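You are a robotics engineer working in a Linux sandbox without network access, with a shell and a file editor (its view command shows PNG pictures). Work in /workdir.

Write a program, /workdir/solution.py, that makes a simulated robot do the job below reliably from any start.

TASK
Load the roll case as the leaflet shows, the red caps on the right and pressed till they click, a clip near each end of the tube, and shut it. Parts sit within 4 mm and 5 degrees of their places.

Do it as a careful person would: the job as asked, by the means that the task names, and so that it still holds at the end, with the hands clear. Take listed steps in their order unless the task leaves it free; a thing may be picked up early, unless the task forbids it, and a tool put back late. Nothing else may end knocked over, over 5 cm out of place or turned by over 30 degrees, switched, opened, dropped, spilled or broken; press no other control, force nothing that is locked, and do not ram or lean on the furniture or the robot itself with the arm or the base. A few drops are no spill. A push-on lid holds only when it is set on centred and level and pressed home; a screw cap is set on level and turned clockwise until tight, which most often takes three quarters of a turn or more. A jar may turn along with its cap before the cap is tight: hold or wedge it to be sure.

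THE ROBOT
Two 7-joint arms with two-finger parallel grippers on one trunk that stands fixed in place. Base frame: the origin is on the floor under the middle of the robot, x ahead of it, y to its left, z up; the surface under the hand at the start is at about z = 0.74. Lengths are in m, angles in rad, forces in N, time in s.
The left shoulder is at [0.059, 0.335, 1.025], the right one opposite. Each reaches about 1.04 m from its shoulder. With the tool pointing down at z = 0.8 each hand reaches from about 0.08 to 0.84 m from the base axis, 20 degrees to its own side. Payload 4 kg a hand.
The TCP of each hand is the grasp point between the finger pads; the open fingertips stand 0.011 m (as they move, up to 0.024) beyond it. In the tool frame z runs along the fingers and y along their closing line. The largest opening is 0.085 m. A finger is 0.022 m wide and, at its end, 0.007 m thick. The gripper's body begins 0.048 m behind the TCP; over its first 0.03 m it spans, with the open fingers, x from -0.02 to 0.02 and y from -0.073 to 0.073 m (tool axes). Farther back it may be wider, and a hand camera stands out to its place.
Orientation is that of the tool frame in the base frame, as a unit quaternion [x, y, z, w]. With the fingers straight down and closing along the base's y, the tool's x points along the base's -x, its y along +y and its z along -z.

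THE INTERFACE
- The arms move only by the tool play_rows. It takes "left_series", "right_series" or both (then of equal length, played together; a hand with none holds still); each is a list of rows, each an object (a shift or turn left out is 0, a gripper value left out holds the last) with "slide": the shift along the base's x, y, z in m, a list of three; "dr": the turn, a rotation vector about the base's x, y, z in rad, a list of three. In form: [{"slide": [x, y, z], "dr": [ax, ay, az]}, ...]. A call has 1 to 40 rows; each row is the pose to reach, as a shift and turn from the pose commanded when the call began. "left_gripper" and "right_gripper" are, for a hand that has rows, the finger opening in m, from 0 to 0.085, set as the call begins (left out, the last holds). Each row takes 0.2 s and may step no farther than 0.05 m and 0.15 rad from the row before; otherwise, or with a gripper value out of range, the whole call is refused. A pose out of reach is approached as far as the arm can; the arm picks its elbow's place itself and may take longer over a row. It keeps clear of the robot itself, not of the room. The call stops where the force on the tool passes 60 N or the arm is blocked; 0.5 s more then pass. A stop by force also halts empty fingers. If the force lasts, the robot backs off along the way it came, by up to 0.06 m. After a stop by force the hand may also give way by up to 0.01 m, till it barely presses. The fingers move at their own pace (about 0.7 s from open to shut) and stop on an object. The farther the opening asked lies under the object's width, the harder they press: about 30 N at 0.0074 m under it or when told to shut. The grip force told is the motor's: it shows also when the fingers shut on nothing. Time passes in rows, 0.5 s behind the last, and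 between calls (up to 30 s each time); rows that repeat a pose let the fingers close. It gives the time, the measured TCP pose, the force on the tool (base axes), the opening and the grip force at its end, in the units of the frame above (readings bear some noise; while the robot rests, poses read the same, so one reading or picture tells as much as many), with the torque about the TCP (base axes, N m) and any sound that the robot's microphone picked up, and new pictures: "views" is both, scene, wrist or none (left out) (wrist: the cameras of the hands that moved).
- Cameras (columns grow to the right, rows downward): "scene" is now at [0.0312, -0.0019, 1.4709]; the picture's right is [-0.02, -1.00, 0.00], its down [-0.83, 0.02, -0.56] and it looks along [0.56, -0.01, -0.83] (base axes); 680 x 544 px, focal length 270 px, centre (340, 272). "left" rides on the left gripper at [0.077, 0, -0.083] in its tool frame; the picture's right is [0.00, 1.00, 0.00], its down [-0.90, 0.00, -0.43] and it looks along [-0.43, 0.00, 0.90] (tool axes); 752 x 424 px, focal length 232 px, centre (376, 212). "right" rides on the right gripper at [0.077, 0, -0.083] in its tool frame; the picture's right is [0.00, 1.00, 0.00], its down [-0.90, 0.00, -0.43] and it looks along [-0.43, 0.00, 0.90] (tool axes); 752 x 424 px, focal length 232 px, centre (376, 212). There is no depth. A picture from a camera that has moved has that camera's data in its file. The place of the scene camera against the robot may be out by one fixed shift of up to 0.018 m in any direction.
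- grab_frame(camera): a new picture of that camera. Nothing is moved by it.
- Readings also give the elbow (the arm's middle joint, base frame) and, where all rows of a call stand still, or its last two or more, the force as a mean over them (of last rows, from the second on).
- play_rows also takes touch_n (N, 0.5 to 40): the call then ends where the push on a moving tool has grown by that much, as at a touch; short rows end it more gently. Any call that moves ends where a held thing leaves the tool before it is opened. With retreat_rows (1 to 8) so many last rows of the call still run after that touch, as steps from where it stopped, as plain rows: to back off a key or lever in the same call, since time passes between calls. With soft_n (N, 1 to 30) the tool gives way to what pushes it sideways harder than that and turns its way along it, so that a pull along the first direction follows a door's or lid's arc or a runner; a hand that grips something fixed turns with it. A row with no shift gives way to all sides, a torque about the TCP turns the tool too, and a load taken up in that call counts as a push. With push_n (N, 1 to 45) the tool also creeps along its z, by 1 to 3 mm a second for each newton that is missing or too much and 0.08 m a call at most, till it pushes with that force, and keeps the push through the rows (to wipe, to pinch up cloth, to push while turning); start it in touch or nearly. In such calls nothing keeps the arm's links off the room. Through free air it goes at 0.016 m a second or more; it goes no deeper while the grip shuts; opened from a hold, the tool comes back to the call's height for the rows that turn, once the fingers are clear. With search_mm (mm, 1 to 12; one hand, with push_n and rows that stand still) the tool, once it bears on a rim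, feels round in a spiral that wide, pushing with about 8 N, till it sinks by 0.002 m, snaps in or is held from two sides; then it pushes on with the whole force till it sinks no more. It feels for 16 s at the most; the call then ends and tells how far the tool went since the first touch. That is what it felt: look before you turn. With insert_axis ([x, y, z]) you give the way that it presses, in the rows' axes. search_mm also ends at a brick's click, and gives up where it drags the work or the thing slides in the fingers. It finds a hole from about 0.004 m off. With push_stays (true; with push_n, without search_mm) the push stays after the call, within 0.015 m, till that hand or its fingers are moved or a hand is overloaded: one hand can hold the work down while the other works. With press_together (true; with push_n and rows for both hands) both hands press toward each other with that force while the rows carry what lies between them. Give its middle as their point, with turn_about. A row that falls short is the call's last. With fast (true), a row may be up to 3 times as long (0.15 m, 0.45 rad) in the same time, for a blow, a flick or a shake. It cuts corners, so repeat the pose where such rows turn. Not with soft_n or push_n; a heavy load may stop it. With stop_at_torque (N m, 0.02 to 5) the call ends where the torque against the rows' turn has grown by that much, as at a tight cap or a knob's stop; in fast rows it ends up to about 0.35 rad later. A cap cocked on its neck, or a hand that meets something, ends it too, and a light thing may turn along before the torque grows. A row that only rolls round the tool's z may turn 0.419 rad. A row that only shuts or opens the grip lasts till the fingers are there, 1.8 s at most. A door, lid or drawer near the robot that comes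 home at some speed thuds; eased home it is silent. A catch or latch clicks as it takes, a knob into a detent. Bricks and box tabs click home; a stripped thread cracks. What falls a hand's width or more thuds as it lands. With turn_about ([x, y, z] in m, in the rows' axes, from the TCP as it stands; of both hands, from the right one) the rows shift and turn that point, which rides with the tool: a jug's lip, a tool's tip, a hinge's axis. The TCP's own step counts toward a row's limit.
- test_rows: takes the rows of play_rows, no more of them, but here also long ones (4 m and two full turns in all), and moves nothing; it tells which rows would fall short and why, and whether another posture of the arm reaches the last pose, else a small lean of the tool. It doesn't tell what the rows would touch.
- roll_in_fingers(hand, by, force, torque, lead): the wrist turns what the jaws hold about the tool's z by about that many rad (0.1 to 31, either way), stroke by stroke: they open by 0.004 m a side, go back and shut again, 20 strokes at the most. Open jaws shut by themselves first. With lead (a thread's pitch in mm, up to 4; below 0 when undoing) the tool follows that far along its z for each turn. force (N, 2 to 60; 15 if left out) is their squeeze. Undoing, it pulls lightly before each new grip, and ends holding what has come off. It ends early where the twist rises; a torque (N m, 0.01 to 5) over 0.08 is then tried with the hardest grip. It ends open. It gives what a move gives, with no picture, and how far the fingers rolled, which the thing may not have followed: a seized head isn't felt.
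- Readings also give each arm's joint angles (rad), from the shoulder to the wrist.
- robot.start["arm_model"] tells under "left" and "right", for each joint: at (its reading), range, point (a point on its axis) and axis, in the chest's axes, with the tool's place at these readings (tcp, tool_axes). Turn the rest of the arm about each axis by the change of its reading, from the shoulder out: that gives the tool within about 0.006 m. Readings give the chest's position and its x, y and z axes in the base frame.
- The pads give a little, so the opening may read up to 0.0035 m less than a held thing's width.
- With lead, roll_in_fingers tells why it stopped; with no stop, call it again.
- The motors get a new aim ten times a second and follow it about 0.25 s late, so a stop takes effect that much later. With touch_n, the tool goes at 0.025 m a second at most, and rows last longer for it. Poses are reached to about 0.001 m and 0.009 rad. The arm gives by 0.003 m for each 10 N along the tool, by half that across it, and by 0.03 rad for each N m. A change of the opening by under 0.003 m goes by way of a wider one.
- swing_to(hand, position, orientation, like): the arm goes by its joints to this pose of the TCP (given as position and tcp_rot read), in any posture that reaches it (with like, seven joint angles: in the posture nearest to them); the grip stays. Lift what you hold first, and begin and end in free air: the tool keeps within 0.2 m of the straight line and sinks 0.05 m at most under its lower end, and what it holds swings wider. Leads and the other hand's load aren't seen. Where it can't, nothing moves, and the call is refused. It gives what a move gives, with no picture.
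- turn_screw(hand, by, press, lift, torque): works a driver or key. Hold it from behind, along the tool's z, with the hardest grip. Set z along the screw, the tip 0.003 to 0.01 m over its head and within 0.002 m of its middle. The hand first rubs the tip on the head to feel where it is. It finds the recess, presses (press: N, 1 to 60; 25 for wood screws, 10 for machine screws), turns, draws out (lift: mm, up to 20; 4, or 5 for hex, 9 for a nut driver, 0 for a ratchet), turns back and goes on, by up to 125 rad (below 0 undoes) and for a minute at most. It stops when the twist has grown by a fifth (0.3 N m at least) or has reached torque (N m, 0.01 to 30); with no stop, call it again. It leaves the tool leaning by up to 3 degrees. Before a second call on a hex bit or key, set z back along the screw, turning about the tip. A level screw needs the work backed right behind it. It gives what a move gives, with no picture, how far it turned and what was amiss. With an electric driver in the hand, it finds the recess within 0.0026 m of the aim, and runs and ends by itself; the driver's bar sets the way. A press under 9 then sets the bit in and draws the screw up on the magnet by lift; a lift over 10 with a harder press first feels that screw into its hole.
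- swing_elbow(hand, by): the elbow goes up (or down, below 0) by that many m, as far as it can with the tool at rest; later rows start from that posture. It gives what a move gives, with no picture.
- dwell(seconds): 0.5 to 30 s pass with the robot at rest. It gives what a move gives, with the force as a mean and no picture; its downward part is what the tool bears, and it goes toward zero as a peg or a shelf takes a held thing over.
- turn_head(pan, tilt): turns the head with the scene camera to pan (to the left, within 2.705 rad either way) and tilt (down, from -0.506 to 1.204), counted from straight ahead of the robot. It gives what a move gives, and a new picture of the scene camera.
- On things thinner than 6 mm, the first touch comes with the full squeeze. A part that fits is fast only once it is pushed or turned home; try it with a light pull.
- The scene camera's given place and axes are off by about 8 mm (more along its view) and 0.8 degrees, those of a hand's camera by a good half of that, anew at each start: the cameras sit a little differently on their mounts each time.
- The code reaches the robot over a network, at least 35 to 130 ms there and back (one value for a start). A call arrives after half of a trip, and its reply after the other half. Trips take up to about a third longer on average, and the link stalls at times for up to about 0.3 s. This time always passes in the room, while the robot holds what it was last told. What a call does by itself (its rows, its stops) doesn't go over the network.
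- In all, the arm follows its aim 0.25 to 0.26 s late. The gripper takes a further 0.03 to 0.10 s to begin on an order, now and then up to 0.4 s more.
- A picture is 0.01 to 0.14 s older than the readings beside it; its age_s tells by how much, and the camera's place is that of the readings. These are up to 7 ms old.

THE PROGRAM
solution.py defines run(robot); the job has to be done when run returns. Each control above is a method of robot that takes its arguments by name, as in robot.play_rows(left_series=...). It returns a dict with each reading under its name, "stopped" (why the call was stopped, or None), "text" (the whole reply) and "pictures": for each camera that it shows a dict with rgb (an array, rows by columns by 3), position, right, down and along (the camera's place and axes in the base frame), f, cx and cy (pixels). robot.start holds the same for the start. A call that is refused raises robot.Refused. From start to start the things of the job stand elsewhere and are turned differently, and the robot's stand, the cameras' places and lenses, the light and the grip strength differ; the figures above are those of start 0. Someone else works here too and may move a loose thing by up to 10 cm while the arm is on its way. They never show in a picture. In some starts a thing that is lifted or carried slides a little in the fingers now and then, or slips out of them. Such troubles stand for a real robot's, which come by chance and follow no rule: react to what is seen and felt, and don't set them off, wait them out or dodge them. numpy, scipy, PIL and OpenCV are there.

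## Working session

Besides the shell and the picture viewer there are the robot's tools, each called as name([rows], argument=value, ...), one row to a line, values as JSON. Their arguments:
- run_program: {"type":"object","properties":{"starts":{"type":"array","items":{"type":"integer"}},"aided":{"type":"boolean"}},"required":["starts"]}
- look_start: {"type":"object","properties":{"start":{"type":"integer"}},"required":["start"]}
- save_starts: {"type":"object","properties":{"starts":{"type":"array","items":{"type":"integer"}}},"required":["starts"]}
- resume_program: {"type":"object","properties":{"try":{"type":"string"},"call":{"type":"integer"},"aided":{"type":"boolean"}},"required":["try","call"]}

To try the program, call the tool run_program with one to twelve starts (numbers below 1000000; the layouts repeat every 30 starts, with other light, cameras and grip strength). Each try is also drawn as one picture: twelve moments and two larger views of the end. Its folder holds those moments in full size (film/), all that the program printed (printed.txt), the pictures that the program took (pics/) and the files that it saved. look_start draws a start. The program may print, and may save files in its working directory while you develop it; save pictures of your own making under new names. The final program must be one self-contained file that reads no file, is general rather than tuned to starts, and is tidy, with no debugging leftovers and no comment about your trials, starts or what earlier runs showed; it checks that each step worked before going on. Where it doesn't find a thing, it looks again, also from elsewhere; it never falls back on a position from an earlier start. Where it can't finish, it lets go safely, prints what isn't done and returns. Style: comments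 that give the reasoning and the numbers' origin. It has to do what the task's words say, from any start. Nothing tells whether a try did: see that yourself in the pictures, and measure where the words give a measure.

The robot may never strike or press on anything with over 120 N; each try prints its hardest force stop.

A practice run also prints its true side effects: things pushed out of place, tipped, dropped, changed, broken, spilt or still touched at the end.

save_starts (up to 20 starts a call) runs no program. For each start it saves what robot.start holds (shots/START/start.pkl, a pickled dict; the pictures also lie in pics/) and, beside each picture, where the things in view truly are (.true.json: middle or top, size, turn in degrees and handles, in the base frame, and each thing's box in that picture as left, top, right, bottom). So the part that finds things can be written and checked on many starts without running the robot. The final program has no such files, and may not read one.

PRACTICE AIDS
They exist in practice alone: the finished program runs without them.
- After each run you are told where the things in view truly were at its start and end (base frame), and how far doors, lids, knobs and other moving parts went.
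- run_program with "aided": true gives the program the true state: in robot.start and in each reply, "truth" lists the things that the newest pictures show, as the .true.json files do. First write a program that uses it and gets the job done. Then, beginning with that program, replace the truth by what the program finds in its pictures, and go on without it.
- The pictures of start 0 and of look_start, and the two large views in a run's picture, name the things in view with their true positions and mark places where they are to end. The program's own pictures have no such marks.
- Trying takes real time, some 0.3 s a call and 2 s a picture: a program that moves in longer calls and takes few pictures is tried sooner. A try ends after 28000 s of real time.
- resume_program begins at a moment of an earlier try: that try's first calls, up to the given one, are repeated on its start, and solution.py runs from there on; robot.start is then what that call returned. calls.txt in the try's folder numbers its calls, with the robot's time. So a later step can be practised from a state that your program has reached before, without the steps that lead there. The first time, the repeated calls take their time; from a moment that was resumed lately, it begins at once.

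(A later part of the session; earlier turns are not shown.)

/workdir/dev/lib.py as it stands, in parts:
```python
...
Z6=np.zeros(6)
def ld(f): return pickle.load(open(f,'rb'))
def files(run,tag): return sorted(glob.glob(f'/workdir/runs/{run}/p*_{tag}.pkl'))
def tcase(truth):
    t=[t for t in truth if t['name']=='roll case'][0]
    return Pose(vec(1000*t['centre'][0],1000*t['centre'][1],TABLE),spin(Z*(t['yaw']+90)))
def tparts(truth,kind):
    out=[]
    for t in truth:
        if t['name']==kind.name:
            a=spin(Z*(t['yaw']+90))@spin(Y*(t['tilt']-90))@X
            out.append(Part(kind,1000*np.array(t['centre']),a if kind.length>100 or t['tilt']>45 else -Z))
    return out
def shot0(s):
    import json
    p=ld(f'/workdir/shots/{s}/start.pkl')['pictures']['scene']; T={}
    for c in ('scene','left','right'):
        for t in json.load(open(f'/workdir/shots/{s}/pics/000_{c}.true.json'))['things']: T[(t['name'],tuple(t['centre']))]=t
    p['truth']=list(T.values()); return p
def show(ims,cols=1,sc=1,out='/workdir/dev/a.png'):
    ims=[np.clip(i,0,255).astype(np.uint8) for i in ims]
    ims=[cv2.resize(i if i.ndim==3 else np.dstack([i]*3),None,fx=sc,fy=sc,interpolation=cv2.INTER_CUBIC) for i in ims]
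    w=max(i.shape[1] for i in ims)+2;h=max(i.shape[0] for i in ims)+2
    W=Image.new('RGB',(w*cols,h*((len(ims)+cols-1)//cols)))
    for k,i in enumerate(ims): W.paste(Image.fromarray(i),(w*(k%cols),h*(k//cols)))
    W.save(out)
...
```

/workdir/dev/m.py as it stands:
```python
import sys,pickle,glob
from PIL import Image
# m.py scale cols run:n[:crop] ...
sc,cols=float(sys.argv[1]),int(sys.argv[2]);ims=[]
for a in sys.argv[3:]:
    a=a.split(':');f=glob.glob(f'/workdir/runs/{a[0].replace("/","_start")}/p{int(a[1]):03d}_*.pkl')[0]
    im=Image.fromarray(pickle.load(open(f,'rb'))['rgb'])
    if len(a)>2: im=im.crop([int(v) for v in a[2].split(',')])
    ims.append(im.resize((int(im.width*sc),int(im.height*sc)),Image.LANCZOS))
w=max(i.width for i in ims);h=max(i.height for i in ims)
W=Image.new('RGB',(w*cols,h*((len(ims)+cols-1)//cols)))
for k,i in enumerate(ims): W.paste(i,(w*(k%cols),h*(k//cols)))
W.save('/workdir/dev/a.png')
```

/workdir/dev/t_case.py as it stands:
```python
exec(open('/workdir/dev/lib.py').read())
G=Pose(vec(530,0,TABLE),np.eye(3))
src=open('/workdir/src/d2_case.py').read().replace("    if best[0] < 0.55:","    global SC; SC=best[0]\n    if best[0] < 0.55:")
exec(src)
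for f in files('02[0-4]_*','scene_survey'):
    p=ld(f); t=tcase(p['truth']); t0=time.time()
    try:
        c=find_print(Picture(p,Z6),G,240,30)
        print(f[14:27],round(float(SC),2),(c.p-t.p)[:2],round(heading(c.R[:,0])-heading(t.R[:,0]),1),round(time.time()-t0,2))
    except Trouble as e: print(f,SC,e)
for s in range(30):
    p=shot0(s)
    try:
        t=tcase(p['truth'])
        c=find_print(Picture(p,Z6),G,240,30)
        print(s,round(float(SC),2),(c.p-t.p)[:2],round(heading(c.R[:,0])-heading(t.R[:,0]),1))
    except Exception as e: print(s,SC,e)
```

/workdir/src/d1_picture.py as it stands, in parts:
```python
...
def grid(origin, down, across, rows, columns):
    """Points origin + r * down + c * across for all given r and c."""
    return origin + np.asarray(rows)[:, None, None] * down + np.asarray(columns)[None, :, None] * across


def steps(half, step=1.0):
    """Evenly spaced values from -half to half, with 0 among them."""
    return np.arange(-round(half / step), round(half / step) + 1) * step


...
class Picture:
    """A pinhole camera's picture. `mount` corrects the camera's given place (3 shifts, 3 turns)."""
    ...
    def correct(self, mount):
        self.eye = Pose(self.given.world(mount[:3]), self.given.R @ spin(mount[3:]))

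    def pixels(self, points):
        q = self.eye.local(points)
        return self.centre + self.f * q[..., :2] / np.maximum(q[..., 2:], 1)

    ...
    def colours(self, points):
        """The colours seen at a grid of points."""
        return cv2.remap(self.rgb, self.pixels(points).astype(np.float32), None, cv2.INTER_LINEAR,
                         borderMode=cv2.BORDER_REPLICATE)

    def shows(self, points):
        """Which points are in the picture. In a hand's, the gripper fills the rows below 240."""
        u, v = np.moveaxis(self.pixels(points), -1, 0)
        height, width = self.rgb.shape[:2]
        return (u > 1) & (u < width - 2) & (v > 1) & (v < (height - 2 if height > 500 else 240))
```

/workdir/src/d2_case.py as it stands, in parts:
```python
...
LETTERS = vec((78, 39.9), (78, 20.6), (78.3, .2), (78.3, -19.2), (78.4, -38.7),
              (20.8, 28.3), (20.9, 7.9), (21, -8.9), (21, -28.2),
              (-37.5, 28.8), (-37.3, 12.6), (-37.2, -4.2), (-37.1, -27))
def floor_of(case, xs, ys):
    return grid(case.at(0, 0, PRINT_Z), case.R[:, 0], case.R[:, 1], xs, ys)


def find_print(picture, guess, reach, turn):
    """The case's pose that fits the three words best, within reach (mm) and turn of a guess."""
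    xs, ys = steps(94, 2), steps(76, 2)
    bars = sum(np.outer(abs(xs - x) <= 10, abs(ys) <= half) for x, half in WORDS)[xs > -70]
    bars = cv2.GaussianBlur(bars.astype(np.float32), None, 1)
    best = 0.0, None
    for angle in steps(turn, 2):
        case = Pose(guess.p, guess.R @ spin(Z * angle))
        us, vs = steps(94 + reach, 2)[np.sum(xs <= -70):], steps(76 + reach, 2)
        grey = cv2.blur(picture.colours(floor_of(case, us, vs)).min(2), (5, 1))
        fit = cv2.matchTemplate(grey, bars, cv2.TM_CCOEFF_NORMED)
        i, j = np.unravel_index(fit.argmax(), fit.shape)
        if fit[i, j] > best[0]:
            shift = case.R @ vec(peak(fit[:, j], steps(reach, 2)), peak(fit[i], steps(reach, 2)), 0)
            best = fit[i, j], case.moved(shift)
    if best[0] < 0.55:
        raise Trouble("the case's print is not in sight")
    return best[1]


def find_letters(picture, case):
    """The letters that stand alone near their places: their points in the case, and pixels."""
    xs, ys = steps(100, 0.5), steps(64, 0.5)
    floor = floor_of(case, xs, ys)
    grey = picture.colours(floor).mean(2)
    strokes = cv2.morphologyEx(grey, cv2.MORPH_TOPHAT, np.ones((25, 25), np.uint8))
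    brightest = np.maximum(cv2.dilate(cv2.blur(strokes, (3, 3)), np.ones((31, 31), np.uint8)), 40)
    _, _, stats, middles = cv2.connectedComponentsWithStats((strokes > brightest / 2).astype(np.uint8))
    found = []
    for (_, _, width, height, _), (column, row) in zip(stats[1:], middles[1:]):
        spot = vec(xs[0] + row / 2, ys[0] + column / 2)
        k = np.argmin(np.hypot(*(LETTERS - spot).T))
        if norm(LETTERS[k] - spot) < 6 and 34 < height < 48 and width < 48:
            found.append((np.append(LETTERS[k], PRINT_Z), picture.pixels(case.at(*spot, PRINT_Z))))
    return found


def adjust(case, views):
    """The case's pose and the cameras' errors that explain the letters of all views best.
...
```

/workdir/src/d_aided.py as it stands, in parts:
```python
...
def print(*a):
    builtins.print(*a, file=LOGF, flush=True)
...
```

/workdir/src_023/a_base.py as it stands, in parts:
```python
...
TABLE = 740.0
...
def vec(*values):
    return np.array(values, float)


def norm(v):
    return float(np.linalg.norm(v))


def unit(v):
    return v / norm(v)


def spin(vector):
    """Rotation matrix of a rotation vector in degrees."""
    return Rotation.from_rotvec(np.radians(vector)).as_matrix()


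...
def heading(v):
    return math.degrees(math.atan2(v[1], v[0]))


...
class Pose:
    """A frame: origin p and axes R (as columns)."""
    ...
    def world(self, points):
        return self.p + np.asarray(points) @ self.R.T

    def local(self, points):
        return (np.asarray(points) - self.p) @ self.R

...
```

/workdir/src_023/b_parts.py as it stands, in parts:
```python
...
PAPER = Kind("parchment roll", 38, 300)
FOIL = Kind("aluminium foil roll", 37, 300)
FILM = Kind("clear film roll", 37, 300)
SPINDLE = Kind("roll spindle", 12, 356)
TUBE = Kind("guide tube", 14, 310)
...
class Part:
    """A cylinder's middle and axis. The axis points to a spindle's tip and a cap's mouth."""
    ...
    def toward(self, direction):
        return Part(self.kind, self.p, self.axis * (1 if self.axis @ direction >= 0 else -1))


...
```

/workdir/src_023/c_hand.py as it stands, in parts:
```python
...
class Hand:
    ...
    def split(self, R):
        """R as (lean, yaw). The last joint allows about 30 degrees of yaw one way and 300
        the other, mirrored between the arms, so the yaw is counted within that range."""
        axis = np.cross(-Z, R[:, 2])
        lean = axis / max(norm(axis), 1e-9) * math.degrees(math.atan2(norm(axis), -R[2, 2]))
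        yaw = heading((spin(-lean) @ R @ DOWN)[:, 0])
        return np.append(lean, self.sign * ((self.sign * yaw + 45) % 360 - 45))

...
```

View /workdir/dev/a.png

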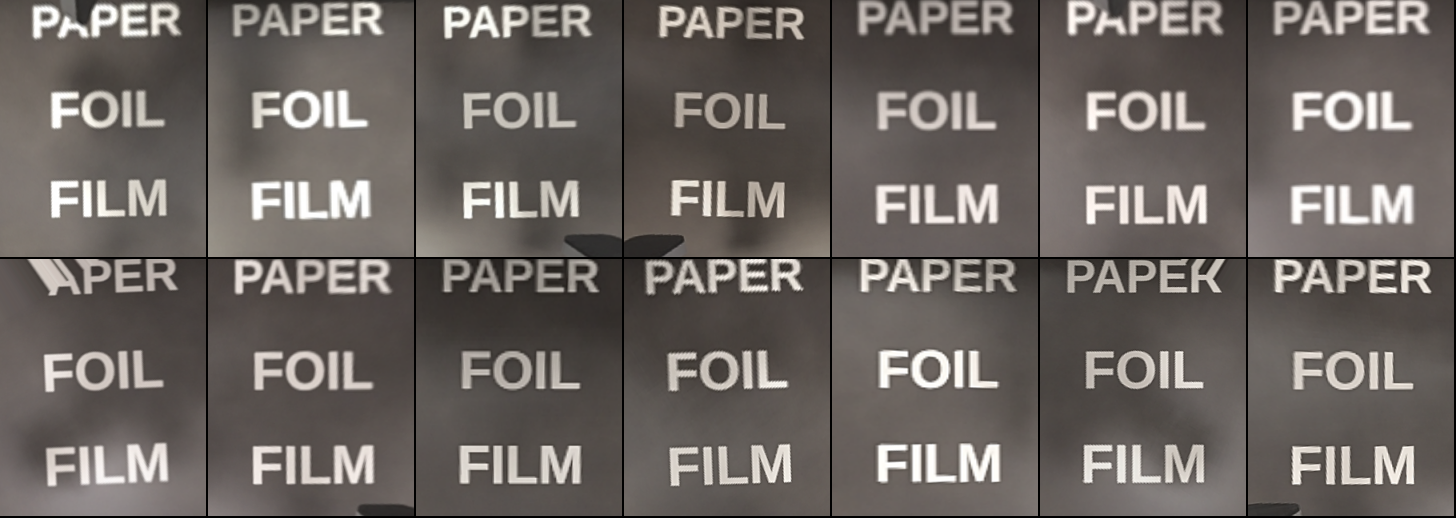

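```bash
cd /workdir; python - <<'EOF'
import re
s=open('src/d2_case.py').read()
s=s.replace("grey = cv2.blur(picture.colours(floor_of(case, us, vs)).min(2), (5, 1))","grey = cv2.morphologyEx(picture.colours(floor_of(case, us, vs)).min(2), cv2.MORPH_CLOSE, np.ones((5, 5)))")
s=re.sub(r"LETTERS = vec\(.*?\)\)\n","""LETTERS = vec((80.2, 41.1), (77.7, 22.0), (80.5, 3.1), (78.7, -16.3), (79.6, -37.1),
              (22.6, 29.5), (21.2, 4.9), (21.1, -12.4), (18.5, -24.1),
              (-35.2, 30.4), (-36.9, 13.6), (-39.5, 1.8), (-36.6, -25.0))
""",s,flags=re.S)
s=s.replace("34 < height < 48 and width < 48","34 < height < 48 and width < 56")
open('src/d2_case.py','w').write(s)
EOF
python dev/t_case.py | awk '{print $2}' | tr '\n' ' '
cat > dev/t_ba2.py <<'EOF'
exec(open('/workdir/dev/lib.py').read())
G=Pose(vec(530,0,TABLE),np.eye(3))
D=[]
for run in ['021_start0','020_start1']+[f'023_start{k}' for k in range(2,8)]:
    p=ld(files(run,'scene_survey')[0]); t=tcase(p['truth'])
    for side in ('right','left'):
        v=[]
        for f in files(run,side+'_cal'):
            pic=Picture(ld(f),Z6)
            try: c=find_print(pic,t,30,4)
            except Trouble: print('x',f); continue
            L=find_letters(pic,c)
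            if len(L)>=5: v.append((pic,[np.argmin(np.hypot(*(LETTERS-P[:2]).T)) for P,_ in L],np.array([px for _,px in L])))
        D.append((t,v))
def res(v):
    Lt=np.column_stack([v[:26].reshape(13,2),np.full(13,v[26])]); ms=v[27:].reshape(-1,6); e=[]
    for (t,vs),m in zip(D,ms):
        for pic,k,px in vs:
            pic.correct(m); e.append((pic.pixels(t.world(Lt[k]))-px).ravel())
    return np.concatenate(e)
r=optimize.least_squares(res,np.r_[LETTERS.ravel(),6.3,np.zeros(6*len(D))],loss='soft_l1',f_scale=.3)
print(r.x[:26].reshape(13,2).round(1).tolist(),r.x[26],np.median(abs(r.fun)));print(r.x[27:].reshape(-1,6), r.x[27:].reshape(-1,6).mean(0))
EOF
python dev/t_ba2.py
```

```text
0.83 0.83 0.84 0.84 0.83 0.84 0.84 0.84 0.84 0.84 0.84 0.87 0.84 0.84 0.82 0.85 0.87 0.78 0.83 0.82 0.82 0.87 0.8 0.83 0.83 0.84 0.84 0.87 0.84 0.84 0.82 0.81 0.88 0.84 0.85 0.82 0.84 0.83 0.86 0.82 0.84 0.83 0.87 0.82 0.83 0.86 0.84 0.81 0.87 0.87 0.84 0.86 0.79 [[80.8, 40.7], [78.1, 21.6], [80.9, 2.5], [78.9, -16.9], [79.8, -37.7], [22.8, 29.5], [21.1, 4.8], [21.1, -12.7], [18.4, -24.4], [-35.2, 30.5], [-37.0, 13.7], [-39.7, 1.9], [-36.9, -25.4]] 5.894731207684779 0.21721086359895025
[[  2.61   2.26  -4.17  -0.5    0.35  -0.01]
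 [  1.13   3.86  -4.32  -0.2    0.39  -0.13]
 [ -1.23   1.1   -3.32  -0.12  -0.39   0.18]
 [ -6.86  -7.36  -4.32  -0.05   0.32   0.42]
 [  4.12  -5.28  -9.66   0.59   0.11  -0.12]
 [  5.43   4.05  -5.66  -0.02  -0.58   0.4 ]
 [  2.86   3.49  -5.56   0.18  -0.04   0.21]
 [ -0.68  -5.27  -8.98  -0.65  -0.63   0.03]
 [ -1.16  -2.2   -3.7    0.05  -0.12   0.29]
 [  0.48   4.68   1.12   0.34   0.64   0.05]
 [  2.79  -4.82  -7.01   0.09  -0.34  -0.04]
 [  5.89  -2.34 -10.16  -0.17  -0.07   0.1 ]
 [  1.01   1.3    3.72  -0.49  -0.45   0.01]
 [ -0.71  -5.52  -1.54   0.14   0.72  -0.06]
 [ -3.23   3.79  -3.05   0.56   0.52   0.31]
 [ 12.34   1.66  -2.41   0.79  -1.09  -0.84]] [ 1.55 -0.41 -4.31  0.03 -0.04  0.05]
```

```bash
cd /workdir; python dev/m.py 0.66 3 023/3:12 023/3:13 023/3:15 023/3:29 023/3:45 023/3:47 023/3:19 023/3:20 023/3:22 023/3:83 023/3:84 023/3:86 023/3:16 023/3:23 023/3:25
```

```text
(no output)
```

View /workdir/dev/a.png

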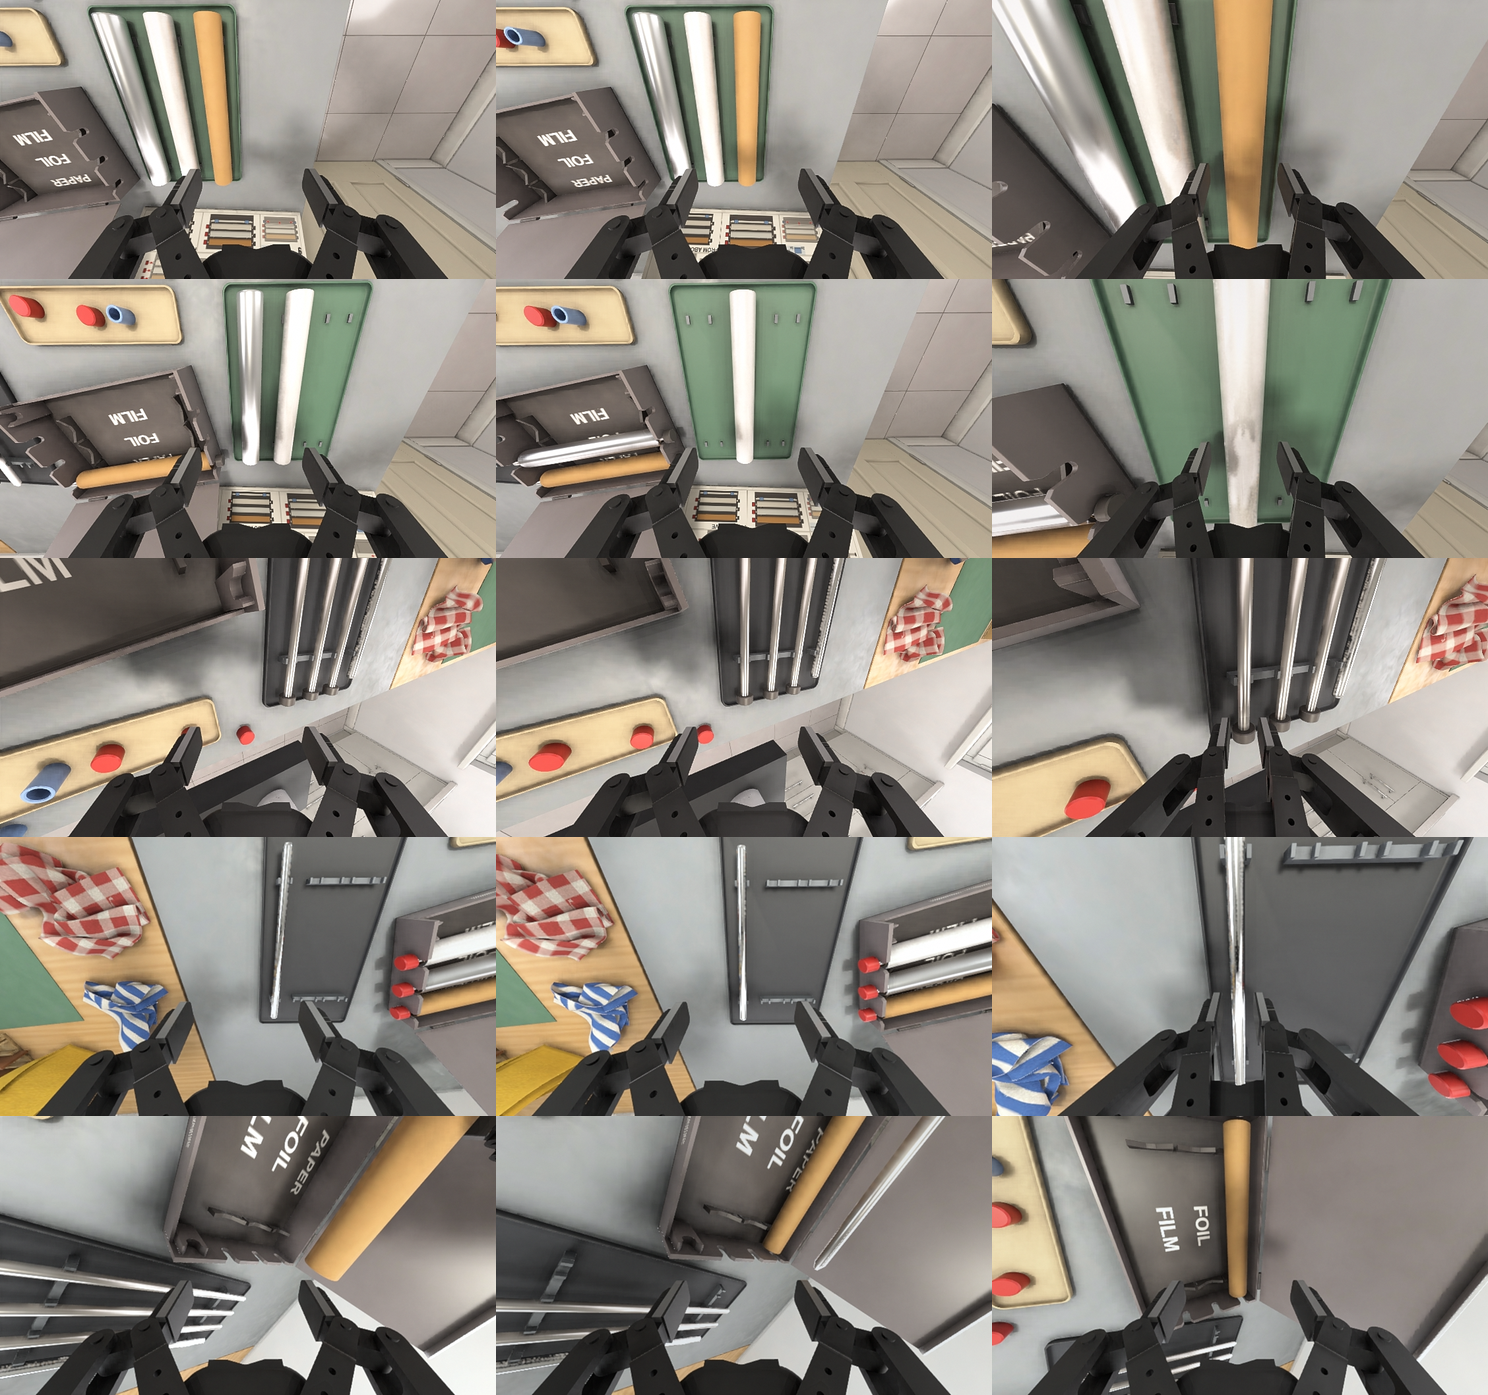

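```bash
cd /workdir; python - <<'EOF'
import re
s=open('src/d2_case.py').read()
s=re.sub(r"LETTERS = vec\(.*?\)\)\n","""LETTERS = vec((80.8, 40.7), (78.1, 21.6), (80.9, 2.5), (78.9, -16.9), (79.8, -37.7),
              (22.8, 29.5), (21.1, 4.8), (21.1, -12.7), (18.4, -24.4),
              (-35.2, 30.5), (-37.0, 13.7), (-39.7, 1.9), (-36.9, -25.4))
""",s,flags=re.S)
open('src/d2_case.py','w').write(s)
EOF
cat > src/d3_rods.py <<'EOF'


# ---------------------------------------------------------------- finding rods

def spot_rods(picture, kind, centre, reach):
    """Level rods of about this kind's size that are lighter than the ground on both sides,
    with their middles within reach of the centre and at its height. The clearest comes first."""
    width, length = round(kind.width / 2), round(min(kind.length, 300) / 5)
    ss, ts = steps(reach + 150, 5), steps(reach + 40, 2)
    peaks = []
    for angle in range(-90, 90, 2):
        axis = spin(Z * angle) @ X
        points = grid(centre, axis, np.cross(Z, axis), ss, ts)
        red = picture.colours(points)[..., 0]       # both trays are darkest in red
        inside, ground = cv2.blur(red, (width * 3 // 4 | 1, 1)), cv2.blur(red, (3, 1))
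        beside = np.maximum(np.roll(ground, width * 5 // 8 + 2, 1), np.roll(ground, -(width * 5 // 8 + 2), 1))
        ridge = np.clip(1 - beside / (inside + 1), -0.2, 0.6) * picture.shows(points)
        score = cv2.blur(ridge, (1, length | 1)) * (np.hypot(*np.ix_(ss, ts)) < reach)
        for i, j in np.argwhere((score > 0.15) & (score == cv2.dilate(score, np.ones((41, 9))))):
            peaks.append((score[i, j], Part(kind, points[i, j], axis)))
    rods = []
    for score, rod in sorted(peaks, key=lambda p: -p[0]):
        if all(norm(np.cross(rod.p - other.p, other.axis)) > kind.width + 12 or norm(rod.p - other.p) > 250 for other in rods):
            rods.append(rod); rod.score = score
    return rods
EOF
cat > dev/t_rod.py <<'EOF'
exec(open('/workdir/dev/lib.py').read())
G=Pose(vec(530,0,TABLE),np.eye(3))
def test(p,name):
    t=tcase(p['truth']); pic=Picture(p,Z6); c=find_print(pic,G,240,30); pic.correct(np.r_[(t.p-c.p)@pic.given.R,0,0,0])
    for kind,ks in ((FOIL,(PAPER,FOIL,FILM)),(SPINDLE,(SPINDLE,TUBE))):
        T=[q for k in ks for q in tparts(p['truth'],k)]
        t0=time.time(); R=spot_rods(pic,kind,vec(480,0,763),620); o=[]
        for r in R[:7]:
            q=min(T,key=lambda q:norm(np.cross(r.p-q.p,q.axis)))
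            d=r.p-q.p
            if norm(np.cross(d,q.axis))<22 and norm(d)<80 and abs(q.axis@r.axis)>.99: o.append(f"{q.kind.name[:4]} {r.score:.2f}({d[0]:.0f},{d[1]:.0f})")
            else: o.append(f"XX{r.score:.2f}@{r.p[0]:.0f},{r.p[1]:.0f},{heading(r.axis):.0f}")
        print(name,len(T),*o,f'y{heading(T[0].toward(X).axis):.0f}' if T else '')
for s in range(0,30,2): test(shot0(s),s)
for f in files('024_*','scene_survey')[:4]: test(ld(f),f[23:25])
EOF
time python dev/t_rod.py
```

```text
0 3 XX0.60@583,-404,4 alum 0.59(7,2) clea 0.59(5,2) XX0.59@559,-275,6 parc 0.57(3,1) XX0.34@569,-340,-8 XX0.32@585,-208,0 y12
0 4 roll 0.55(26,-0) roll 0.54(-0,-1) roll 0.54(25,-0) guid 0.49(18,1) XX0.22@785,340,84 XX0.21@582,-211,2 XX0.16@485,-10,-86 y4
2 3 alum 0.60(-1,3) clea 0.60(-2,5) XX0.60@465,-360,4 XX0.59@471,-223,4 XX0.59@459,-274,4 parc 0.57(-8,5) XX0.36@497,223,2 y-1
2 4 roll 0.60(-8,-10) roll 0.59(32,-9) roll 0.59(33,-11) guid 0.56(8,-12) XX0.33@1028,60,-90 XX0.28@621,397,80 XX0.27@150,105,-90 y4
4 3 alum 0.60(8,2) clea 0.60(8,3) parc 0.59(3,2) XX0.59@445,-330,0 XX0.59@445,-380,0 XX0.59@460,-464,0 XX0.32@482,-266,-6 y4
4 4 roll 0.59(-5,-6) roll 0.59(-5,-8) roll 0.59(-5,-6) guid 0.54(10,-8) XX0.24@686,214,-80 XX0.20@565,-275,-2 XX0.16@756,221,-82 y0
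6 3 alum 0.60(5,4) XX0.60@500,-462,-10 clea 0.60(5,2) XX0.59@518,-330,-10 parc 0.59(0,2) XX0.59@524,-382,-10 XX0.29@551,125,2 y0
6 4 roll 0.60(-1,-4) roll 0.60(-2,-5) roll 0.60(21,-9) guid 0.59(4,-7) XX0.23@693,258,-88 XX0.18@762,275,-90 XX0.17@1002,292,6 y-11
8 3 alum 0.60(2,6) clea 0.60(2,8) XX0.59@576,-414,-2 parc 0.59(-4,12) XX0.59@560,-278,0 XX0.35@558,-345,-16 XX0.31@711,-333,-10 y0
8 4 roll 0.57(-13,-8) roll 0.56(-14,-10) roll 0.56(-11,-10) guid 0.54(13,-13) XX0.25@780,345,-90 XX0.21@534,-6,78 XX0.15@856,327,88 y-1
10 3 alum 0.60(4,0) clea 0.60(3,2) parc 0.59(-3,4) XX0.57@395,-278,0 XX0.56@423,-228,2 XX0.55@400,-362,0 XX0.27@181,240,-88 y-5
10 4 roll 0.58(20,-4) roll 0.58(25,-4) roll 0.58(-5,-6) guid 0.53(10,-6) XX0.35@607,381,88 XX0.32@1000,163,-80 XX0.31@645,349,86 y0
12 3 alum 0.60(5,2) clea 0.60(10,8) parc 0.60(5,8) XX0.59@567,-389,4 XX0.59@523,-262,4 XX0.39@566,-183,2 XX0.34@576,-321,-10 y0
12 4 roll 0.59(-10,-7) roll 0.58(22,-2) roll 0.58(-14,-6) guid 0.58(4,-6) XX0.19@274,-431,-60 XX0.16@826,490,28 y5
14 3 alum 0.60(2,2) clea 0.60(3,6) parc 0.60(-1,6) XX0.59@557,-231,-2 XX0.59@557,-369,-2 XX0.37@670,186,-10 XX0.35@540,-298,-16 y1
14 4 roll 0.60(-10,-10) guid 0.59(-5,-12) roll 0.59(-14,-8) roll 0.59(-9,-8) XX0.27@780,390,88 XX0.26@268,-397,-58 XX0.23@827,397,86 y-1
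16 3 XX0.60@561,-309,2 alum 0.59(4,1) XX0.59@576,-175,2 clea 0.58(2,-4) XX0.58@570,-224,0 parc 0.56(-15,-10) XX0.25@339,-100,-86 y6
16 4 roll 0.59(4,-1) roll 0.59(23,0) roll 0.59(21,0) guid 0.56(11,-0) XX0.18@757,375,-86 XX0.18@571,-115,-2 XX0.17@510,55,-90 y0
18 3 clea 0.60(13,2) alum 0.60(15,0) XX0.59@565,-274,0 XX0.59@545,-406,0 XX0.59@560,-324,0 parc 0.57(15,2) XX0.26@331,-20,88 y0
18 4 roll 0.59(-10,-1) roll 0.59(-5,-1) roll 0.58(-10,-1) guid 0.57(-5,-1) XX0.15@528,-22,-86 y0
20 3 alum 0.60(7,2) clea 0.60(-1,3) parc 0.59(-2,2) XX0.58@466,-323,2 XX0.57@439,-416,4 XX0.31@467,-256,-4 XX0.25@552,-464,-6 y4
20 4 roll 0.56(-5,-6) roll 0.56(29,-5) roll 0.56(-9,-6) guid 0.48(16,-6) XX0.20@686,232,-88 XX0.15@732,230,-90 XX0.15@425,-60,84 y1
22 3 clea 0.60(8,-2) alum 0.60(8,2) parc 0.60(2,-1) XX0.59@573,-357,2 XX0.59@574,-407,2 XX0.56@582,-487,2 XX0.36@580,-292,-4 y1
22 4 roll 0.59(-4,-3) roll 0.58(-4,-3) roll 0.58(-4,-3) guid 0.57(5,-2) XX0.30@650,-294,-2 XX0.24@613,45,-4 XX0.22@798,191,-88 y2
24 3 alum 0.60(-3,2) clea 0.60(-4,4) parc 0.60(-6,6) XX0.59@585,-280,8 XX0.58@587,-330,8 XX0.56@589,-383,8 XX0.29@580,-206,4 y-5
24 4 roll 0.57(-3,-11) roll 0.56(-2,-11) roll 0.55(0,-12) guid 0.50(-19,-18) XX0.23@492,-10,-90 XX0.21@763,260,-88 XX0.18@808,269,88 y6
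26 3 clea 0.60(7,1) alum 0.60(7,-1) parc 0.60(2,0) XX0.59@500,-224,0 XX0.59@485,-356,0 XX0.32@490,-288,14 XX0.26@530,-158,-2 y4
26 4 roll 0.59(-6,-2) guid 0.59(5,-2) roll 0.59(-6,-2) roll 0.59(-6,-2) XX0.22@747,370,-84 XX0.18@795,326,-88 XX0.18@601,183,8 y0
28 3 clea 0.60(-1,-2) alum 0.60(1,-2) parc 0.59(-9,-3) XX0.59@515,-222,0 XX0.58@495,-272,0 XX0.56@500,-356,0 XX0.28@619,197,-8 y0
28 4 roll 0.58(25,-2) roll 0.58(25,-2) roll 0.57(0,-4) guid 0.56(15,-4) XX0.19@729,328,-82 XX0.17@777,337,-86 XX0.16@457,47,76 y0
38 3 alum 0.60(10,6) clea 0.59(7,10) XX0.59@556,-409,-2 parc 0.59(9,12) XX0.56@555,-275,-2 XX0.32@664,-363,6 XX0.26@533,-323,-22 y0
38 4 guid 0.60(-6,-8) roll 0.59(-16,-6) roll 0.59(-13,-4) roll 0.59(-14,-6) XX0.22@786,340,88 XX0.20@831,311,86 XX0.18@857,319,86 y-1
39 3 alum 0.60(10,0) clea 0.60(10,4) parc 0.60(5,2) XX0.59@456,-399,-2 XX0.58@456,-269,-2 XX0.35@523,-204,-2 XX0.31@457,-333,-16 y0
39 4 guid 0.59(3,-1) roll 0.59(-6,-0) roll 0.59(-6,-0) roll 0.59(-11,-0) XX0.29@1079,-134,-86 XX0.25@692,259,84 XX0.22@760,269,82 y-1
40 3 clea 0.60(3,4) alum 0.60(3,2) XX0.59@407,-359,2 XX0.59@425,-228,0 XX0.59@405,-278,0 parc 0.58(-3,6) XX0.40@1016,115,-80 y-5
40 4 roll 0.60(5,-3) roll 0.59(0,-3) roll 0.59(-5,-3) guid 0.57(10,-3) XX0.35@1008,149,-80 XX0.31@154,205,-90 XX0.29@608,386,88 y0
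41 3 alum 0.60(3,5) clea 0.60(2,5) parc 0.59(0,7) XX0.57@530,-282,8 XX0.57@538,-230,8 XX0.56@537,-331,8 XX0.28@174,90,-90 y-1
41 4 roll 0.59(3,-10) roll 0.59(22,-5) roll 0.58(27,-7) guid 0.54(18,-10) XX0.37@716,382,-86 XX0.26@787,366,-88 XX0.18@815,382,-88 y8
real	1m11.449s
user	1m8.456s
sys	0m8.110s
```

```bash
cd /workdir; cat >> dev/lib.py <<'EOF'
_M={}
def mounts(run):
    if run not in _M:
        t=tcase(ld(files(run,'scene_survey')[0])['truth']); views=[]
        for side in ('right','left'):
            v=[]
            for f in files(run,side+'_cal'):
                pic=Picture(ld(f),Z6)
                try: L=find_letters(pic,find_print(pic,t,30,4))
                except Trouble: continue
                if len(L)>=5: v.append((pic,L))
            views.append(v)
        c,m,e=adjust(t,views); _M[run]={'right':m[0],'left':m[1],'case':c,'scene':Z6}
    return _M[run]
def pic_of(f):
    p=ld(f); run=f.split('/')[-2]; pic=Picture(p,mounts(run)[p['cam']]); pic.truth=p['truth']; pic.cam=p['cam']
    pic.tools={k:Pose(v[0],v[1]) for k,v in p['tools'].items()}; pic.gaps={k:v[2] for k,v in p['tools'].items()}; pic.name=run[-1]+':'+f.split('/')[-1][1:4]; return pic
RUNS=['021_start0','020_start1']+[f'023_start{k}' for k in range(2,8)]
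EOF
cat > dev/t2.py <<'EOF'
exec(open('/workdir/dev/lib.py').read())
for run in RUNS:
    m=mounts(run); t=tcase(ld(files(run,'scene_survey')[0])['truth']); print(run,(m['case'].p-t.p)[:2],round(heading(m['case'].R[:,0])-heading(t.R[:,0]),2))
ims=[]
for run in RUNS[2:]:
  for f in files(run,'rodtop')[1:7:5]+files(run,'rodtop')[2:3]:
    pic=pic_of(f); tool=pic.tools[pic.cam]
    T=[q for k in (PAPER,FOIL,FILM,SPINDLE,TUBE) for q in tparts(pic.truth,k)]
    rod=min(T,key=lambda q:abs(tool.local(q.p)[1])+abs(tool.local(q.p)[0])/10).toward(X)
    n=unit(np.cross(rod.axis,rod.p-pic.eye.p))
    im=pic.colours(grid(rod.p,n,rod.axis,steps(26,1/3),steps(200,1/3)))
    for s in (-1,1):
        j=int(600+s*rod.kind.length*1.5); im[:25,j]=(255,0,0); i=int(78+s*rod.kind.width*1.5); im[i,::30]=(255,0,0)
    ims.append(im if rod.kind.width>20 else im[40:-40])
show([np.vstack(ims)])
EOF
python dev/t2.py
```

```text
021_start0 [-0.14 -0.4 ] 0.17
020_start1 [-0.46 -0.06] -0.08
023_start2 [ 0.4  -0.17] -0.19
023_start3 [-0.09  0.67] -0.55
023_start4 [-0.16 -0.26] 0.36
023_start5 [0.13 0.71] -0.39
023_start6 [-0.66  0.11] 0.59
023_start7 [ 0.43 -0.03] 0.26
```

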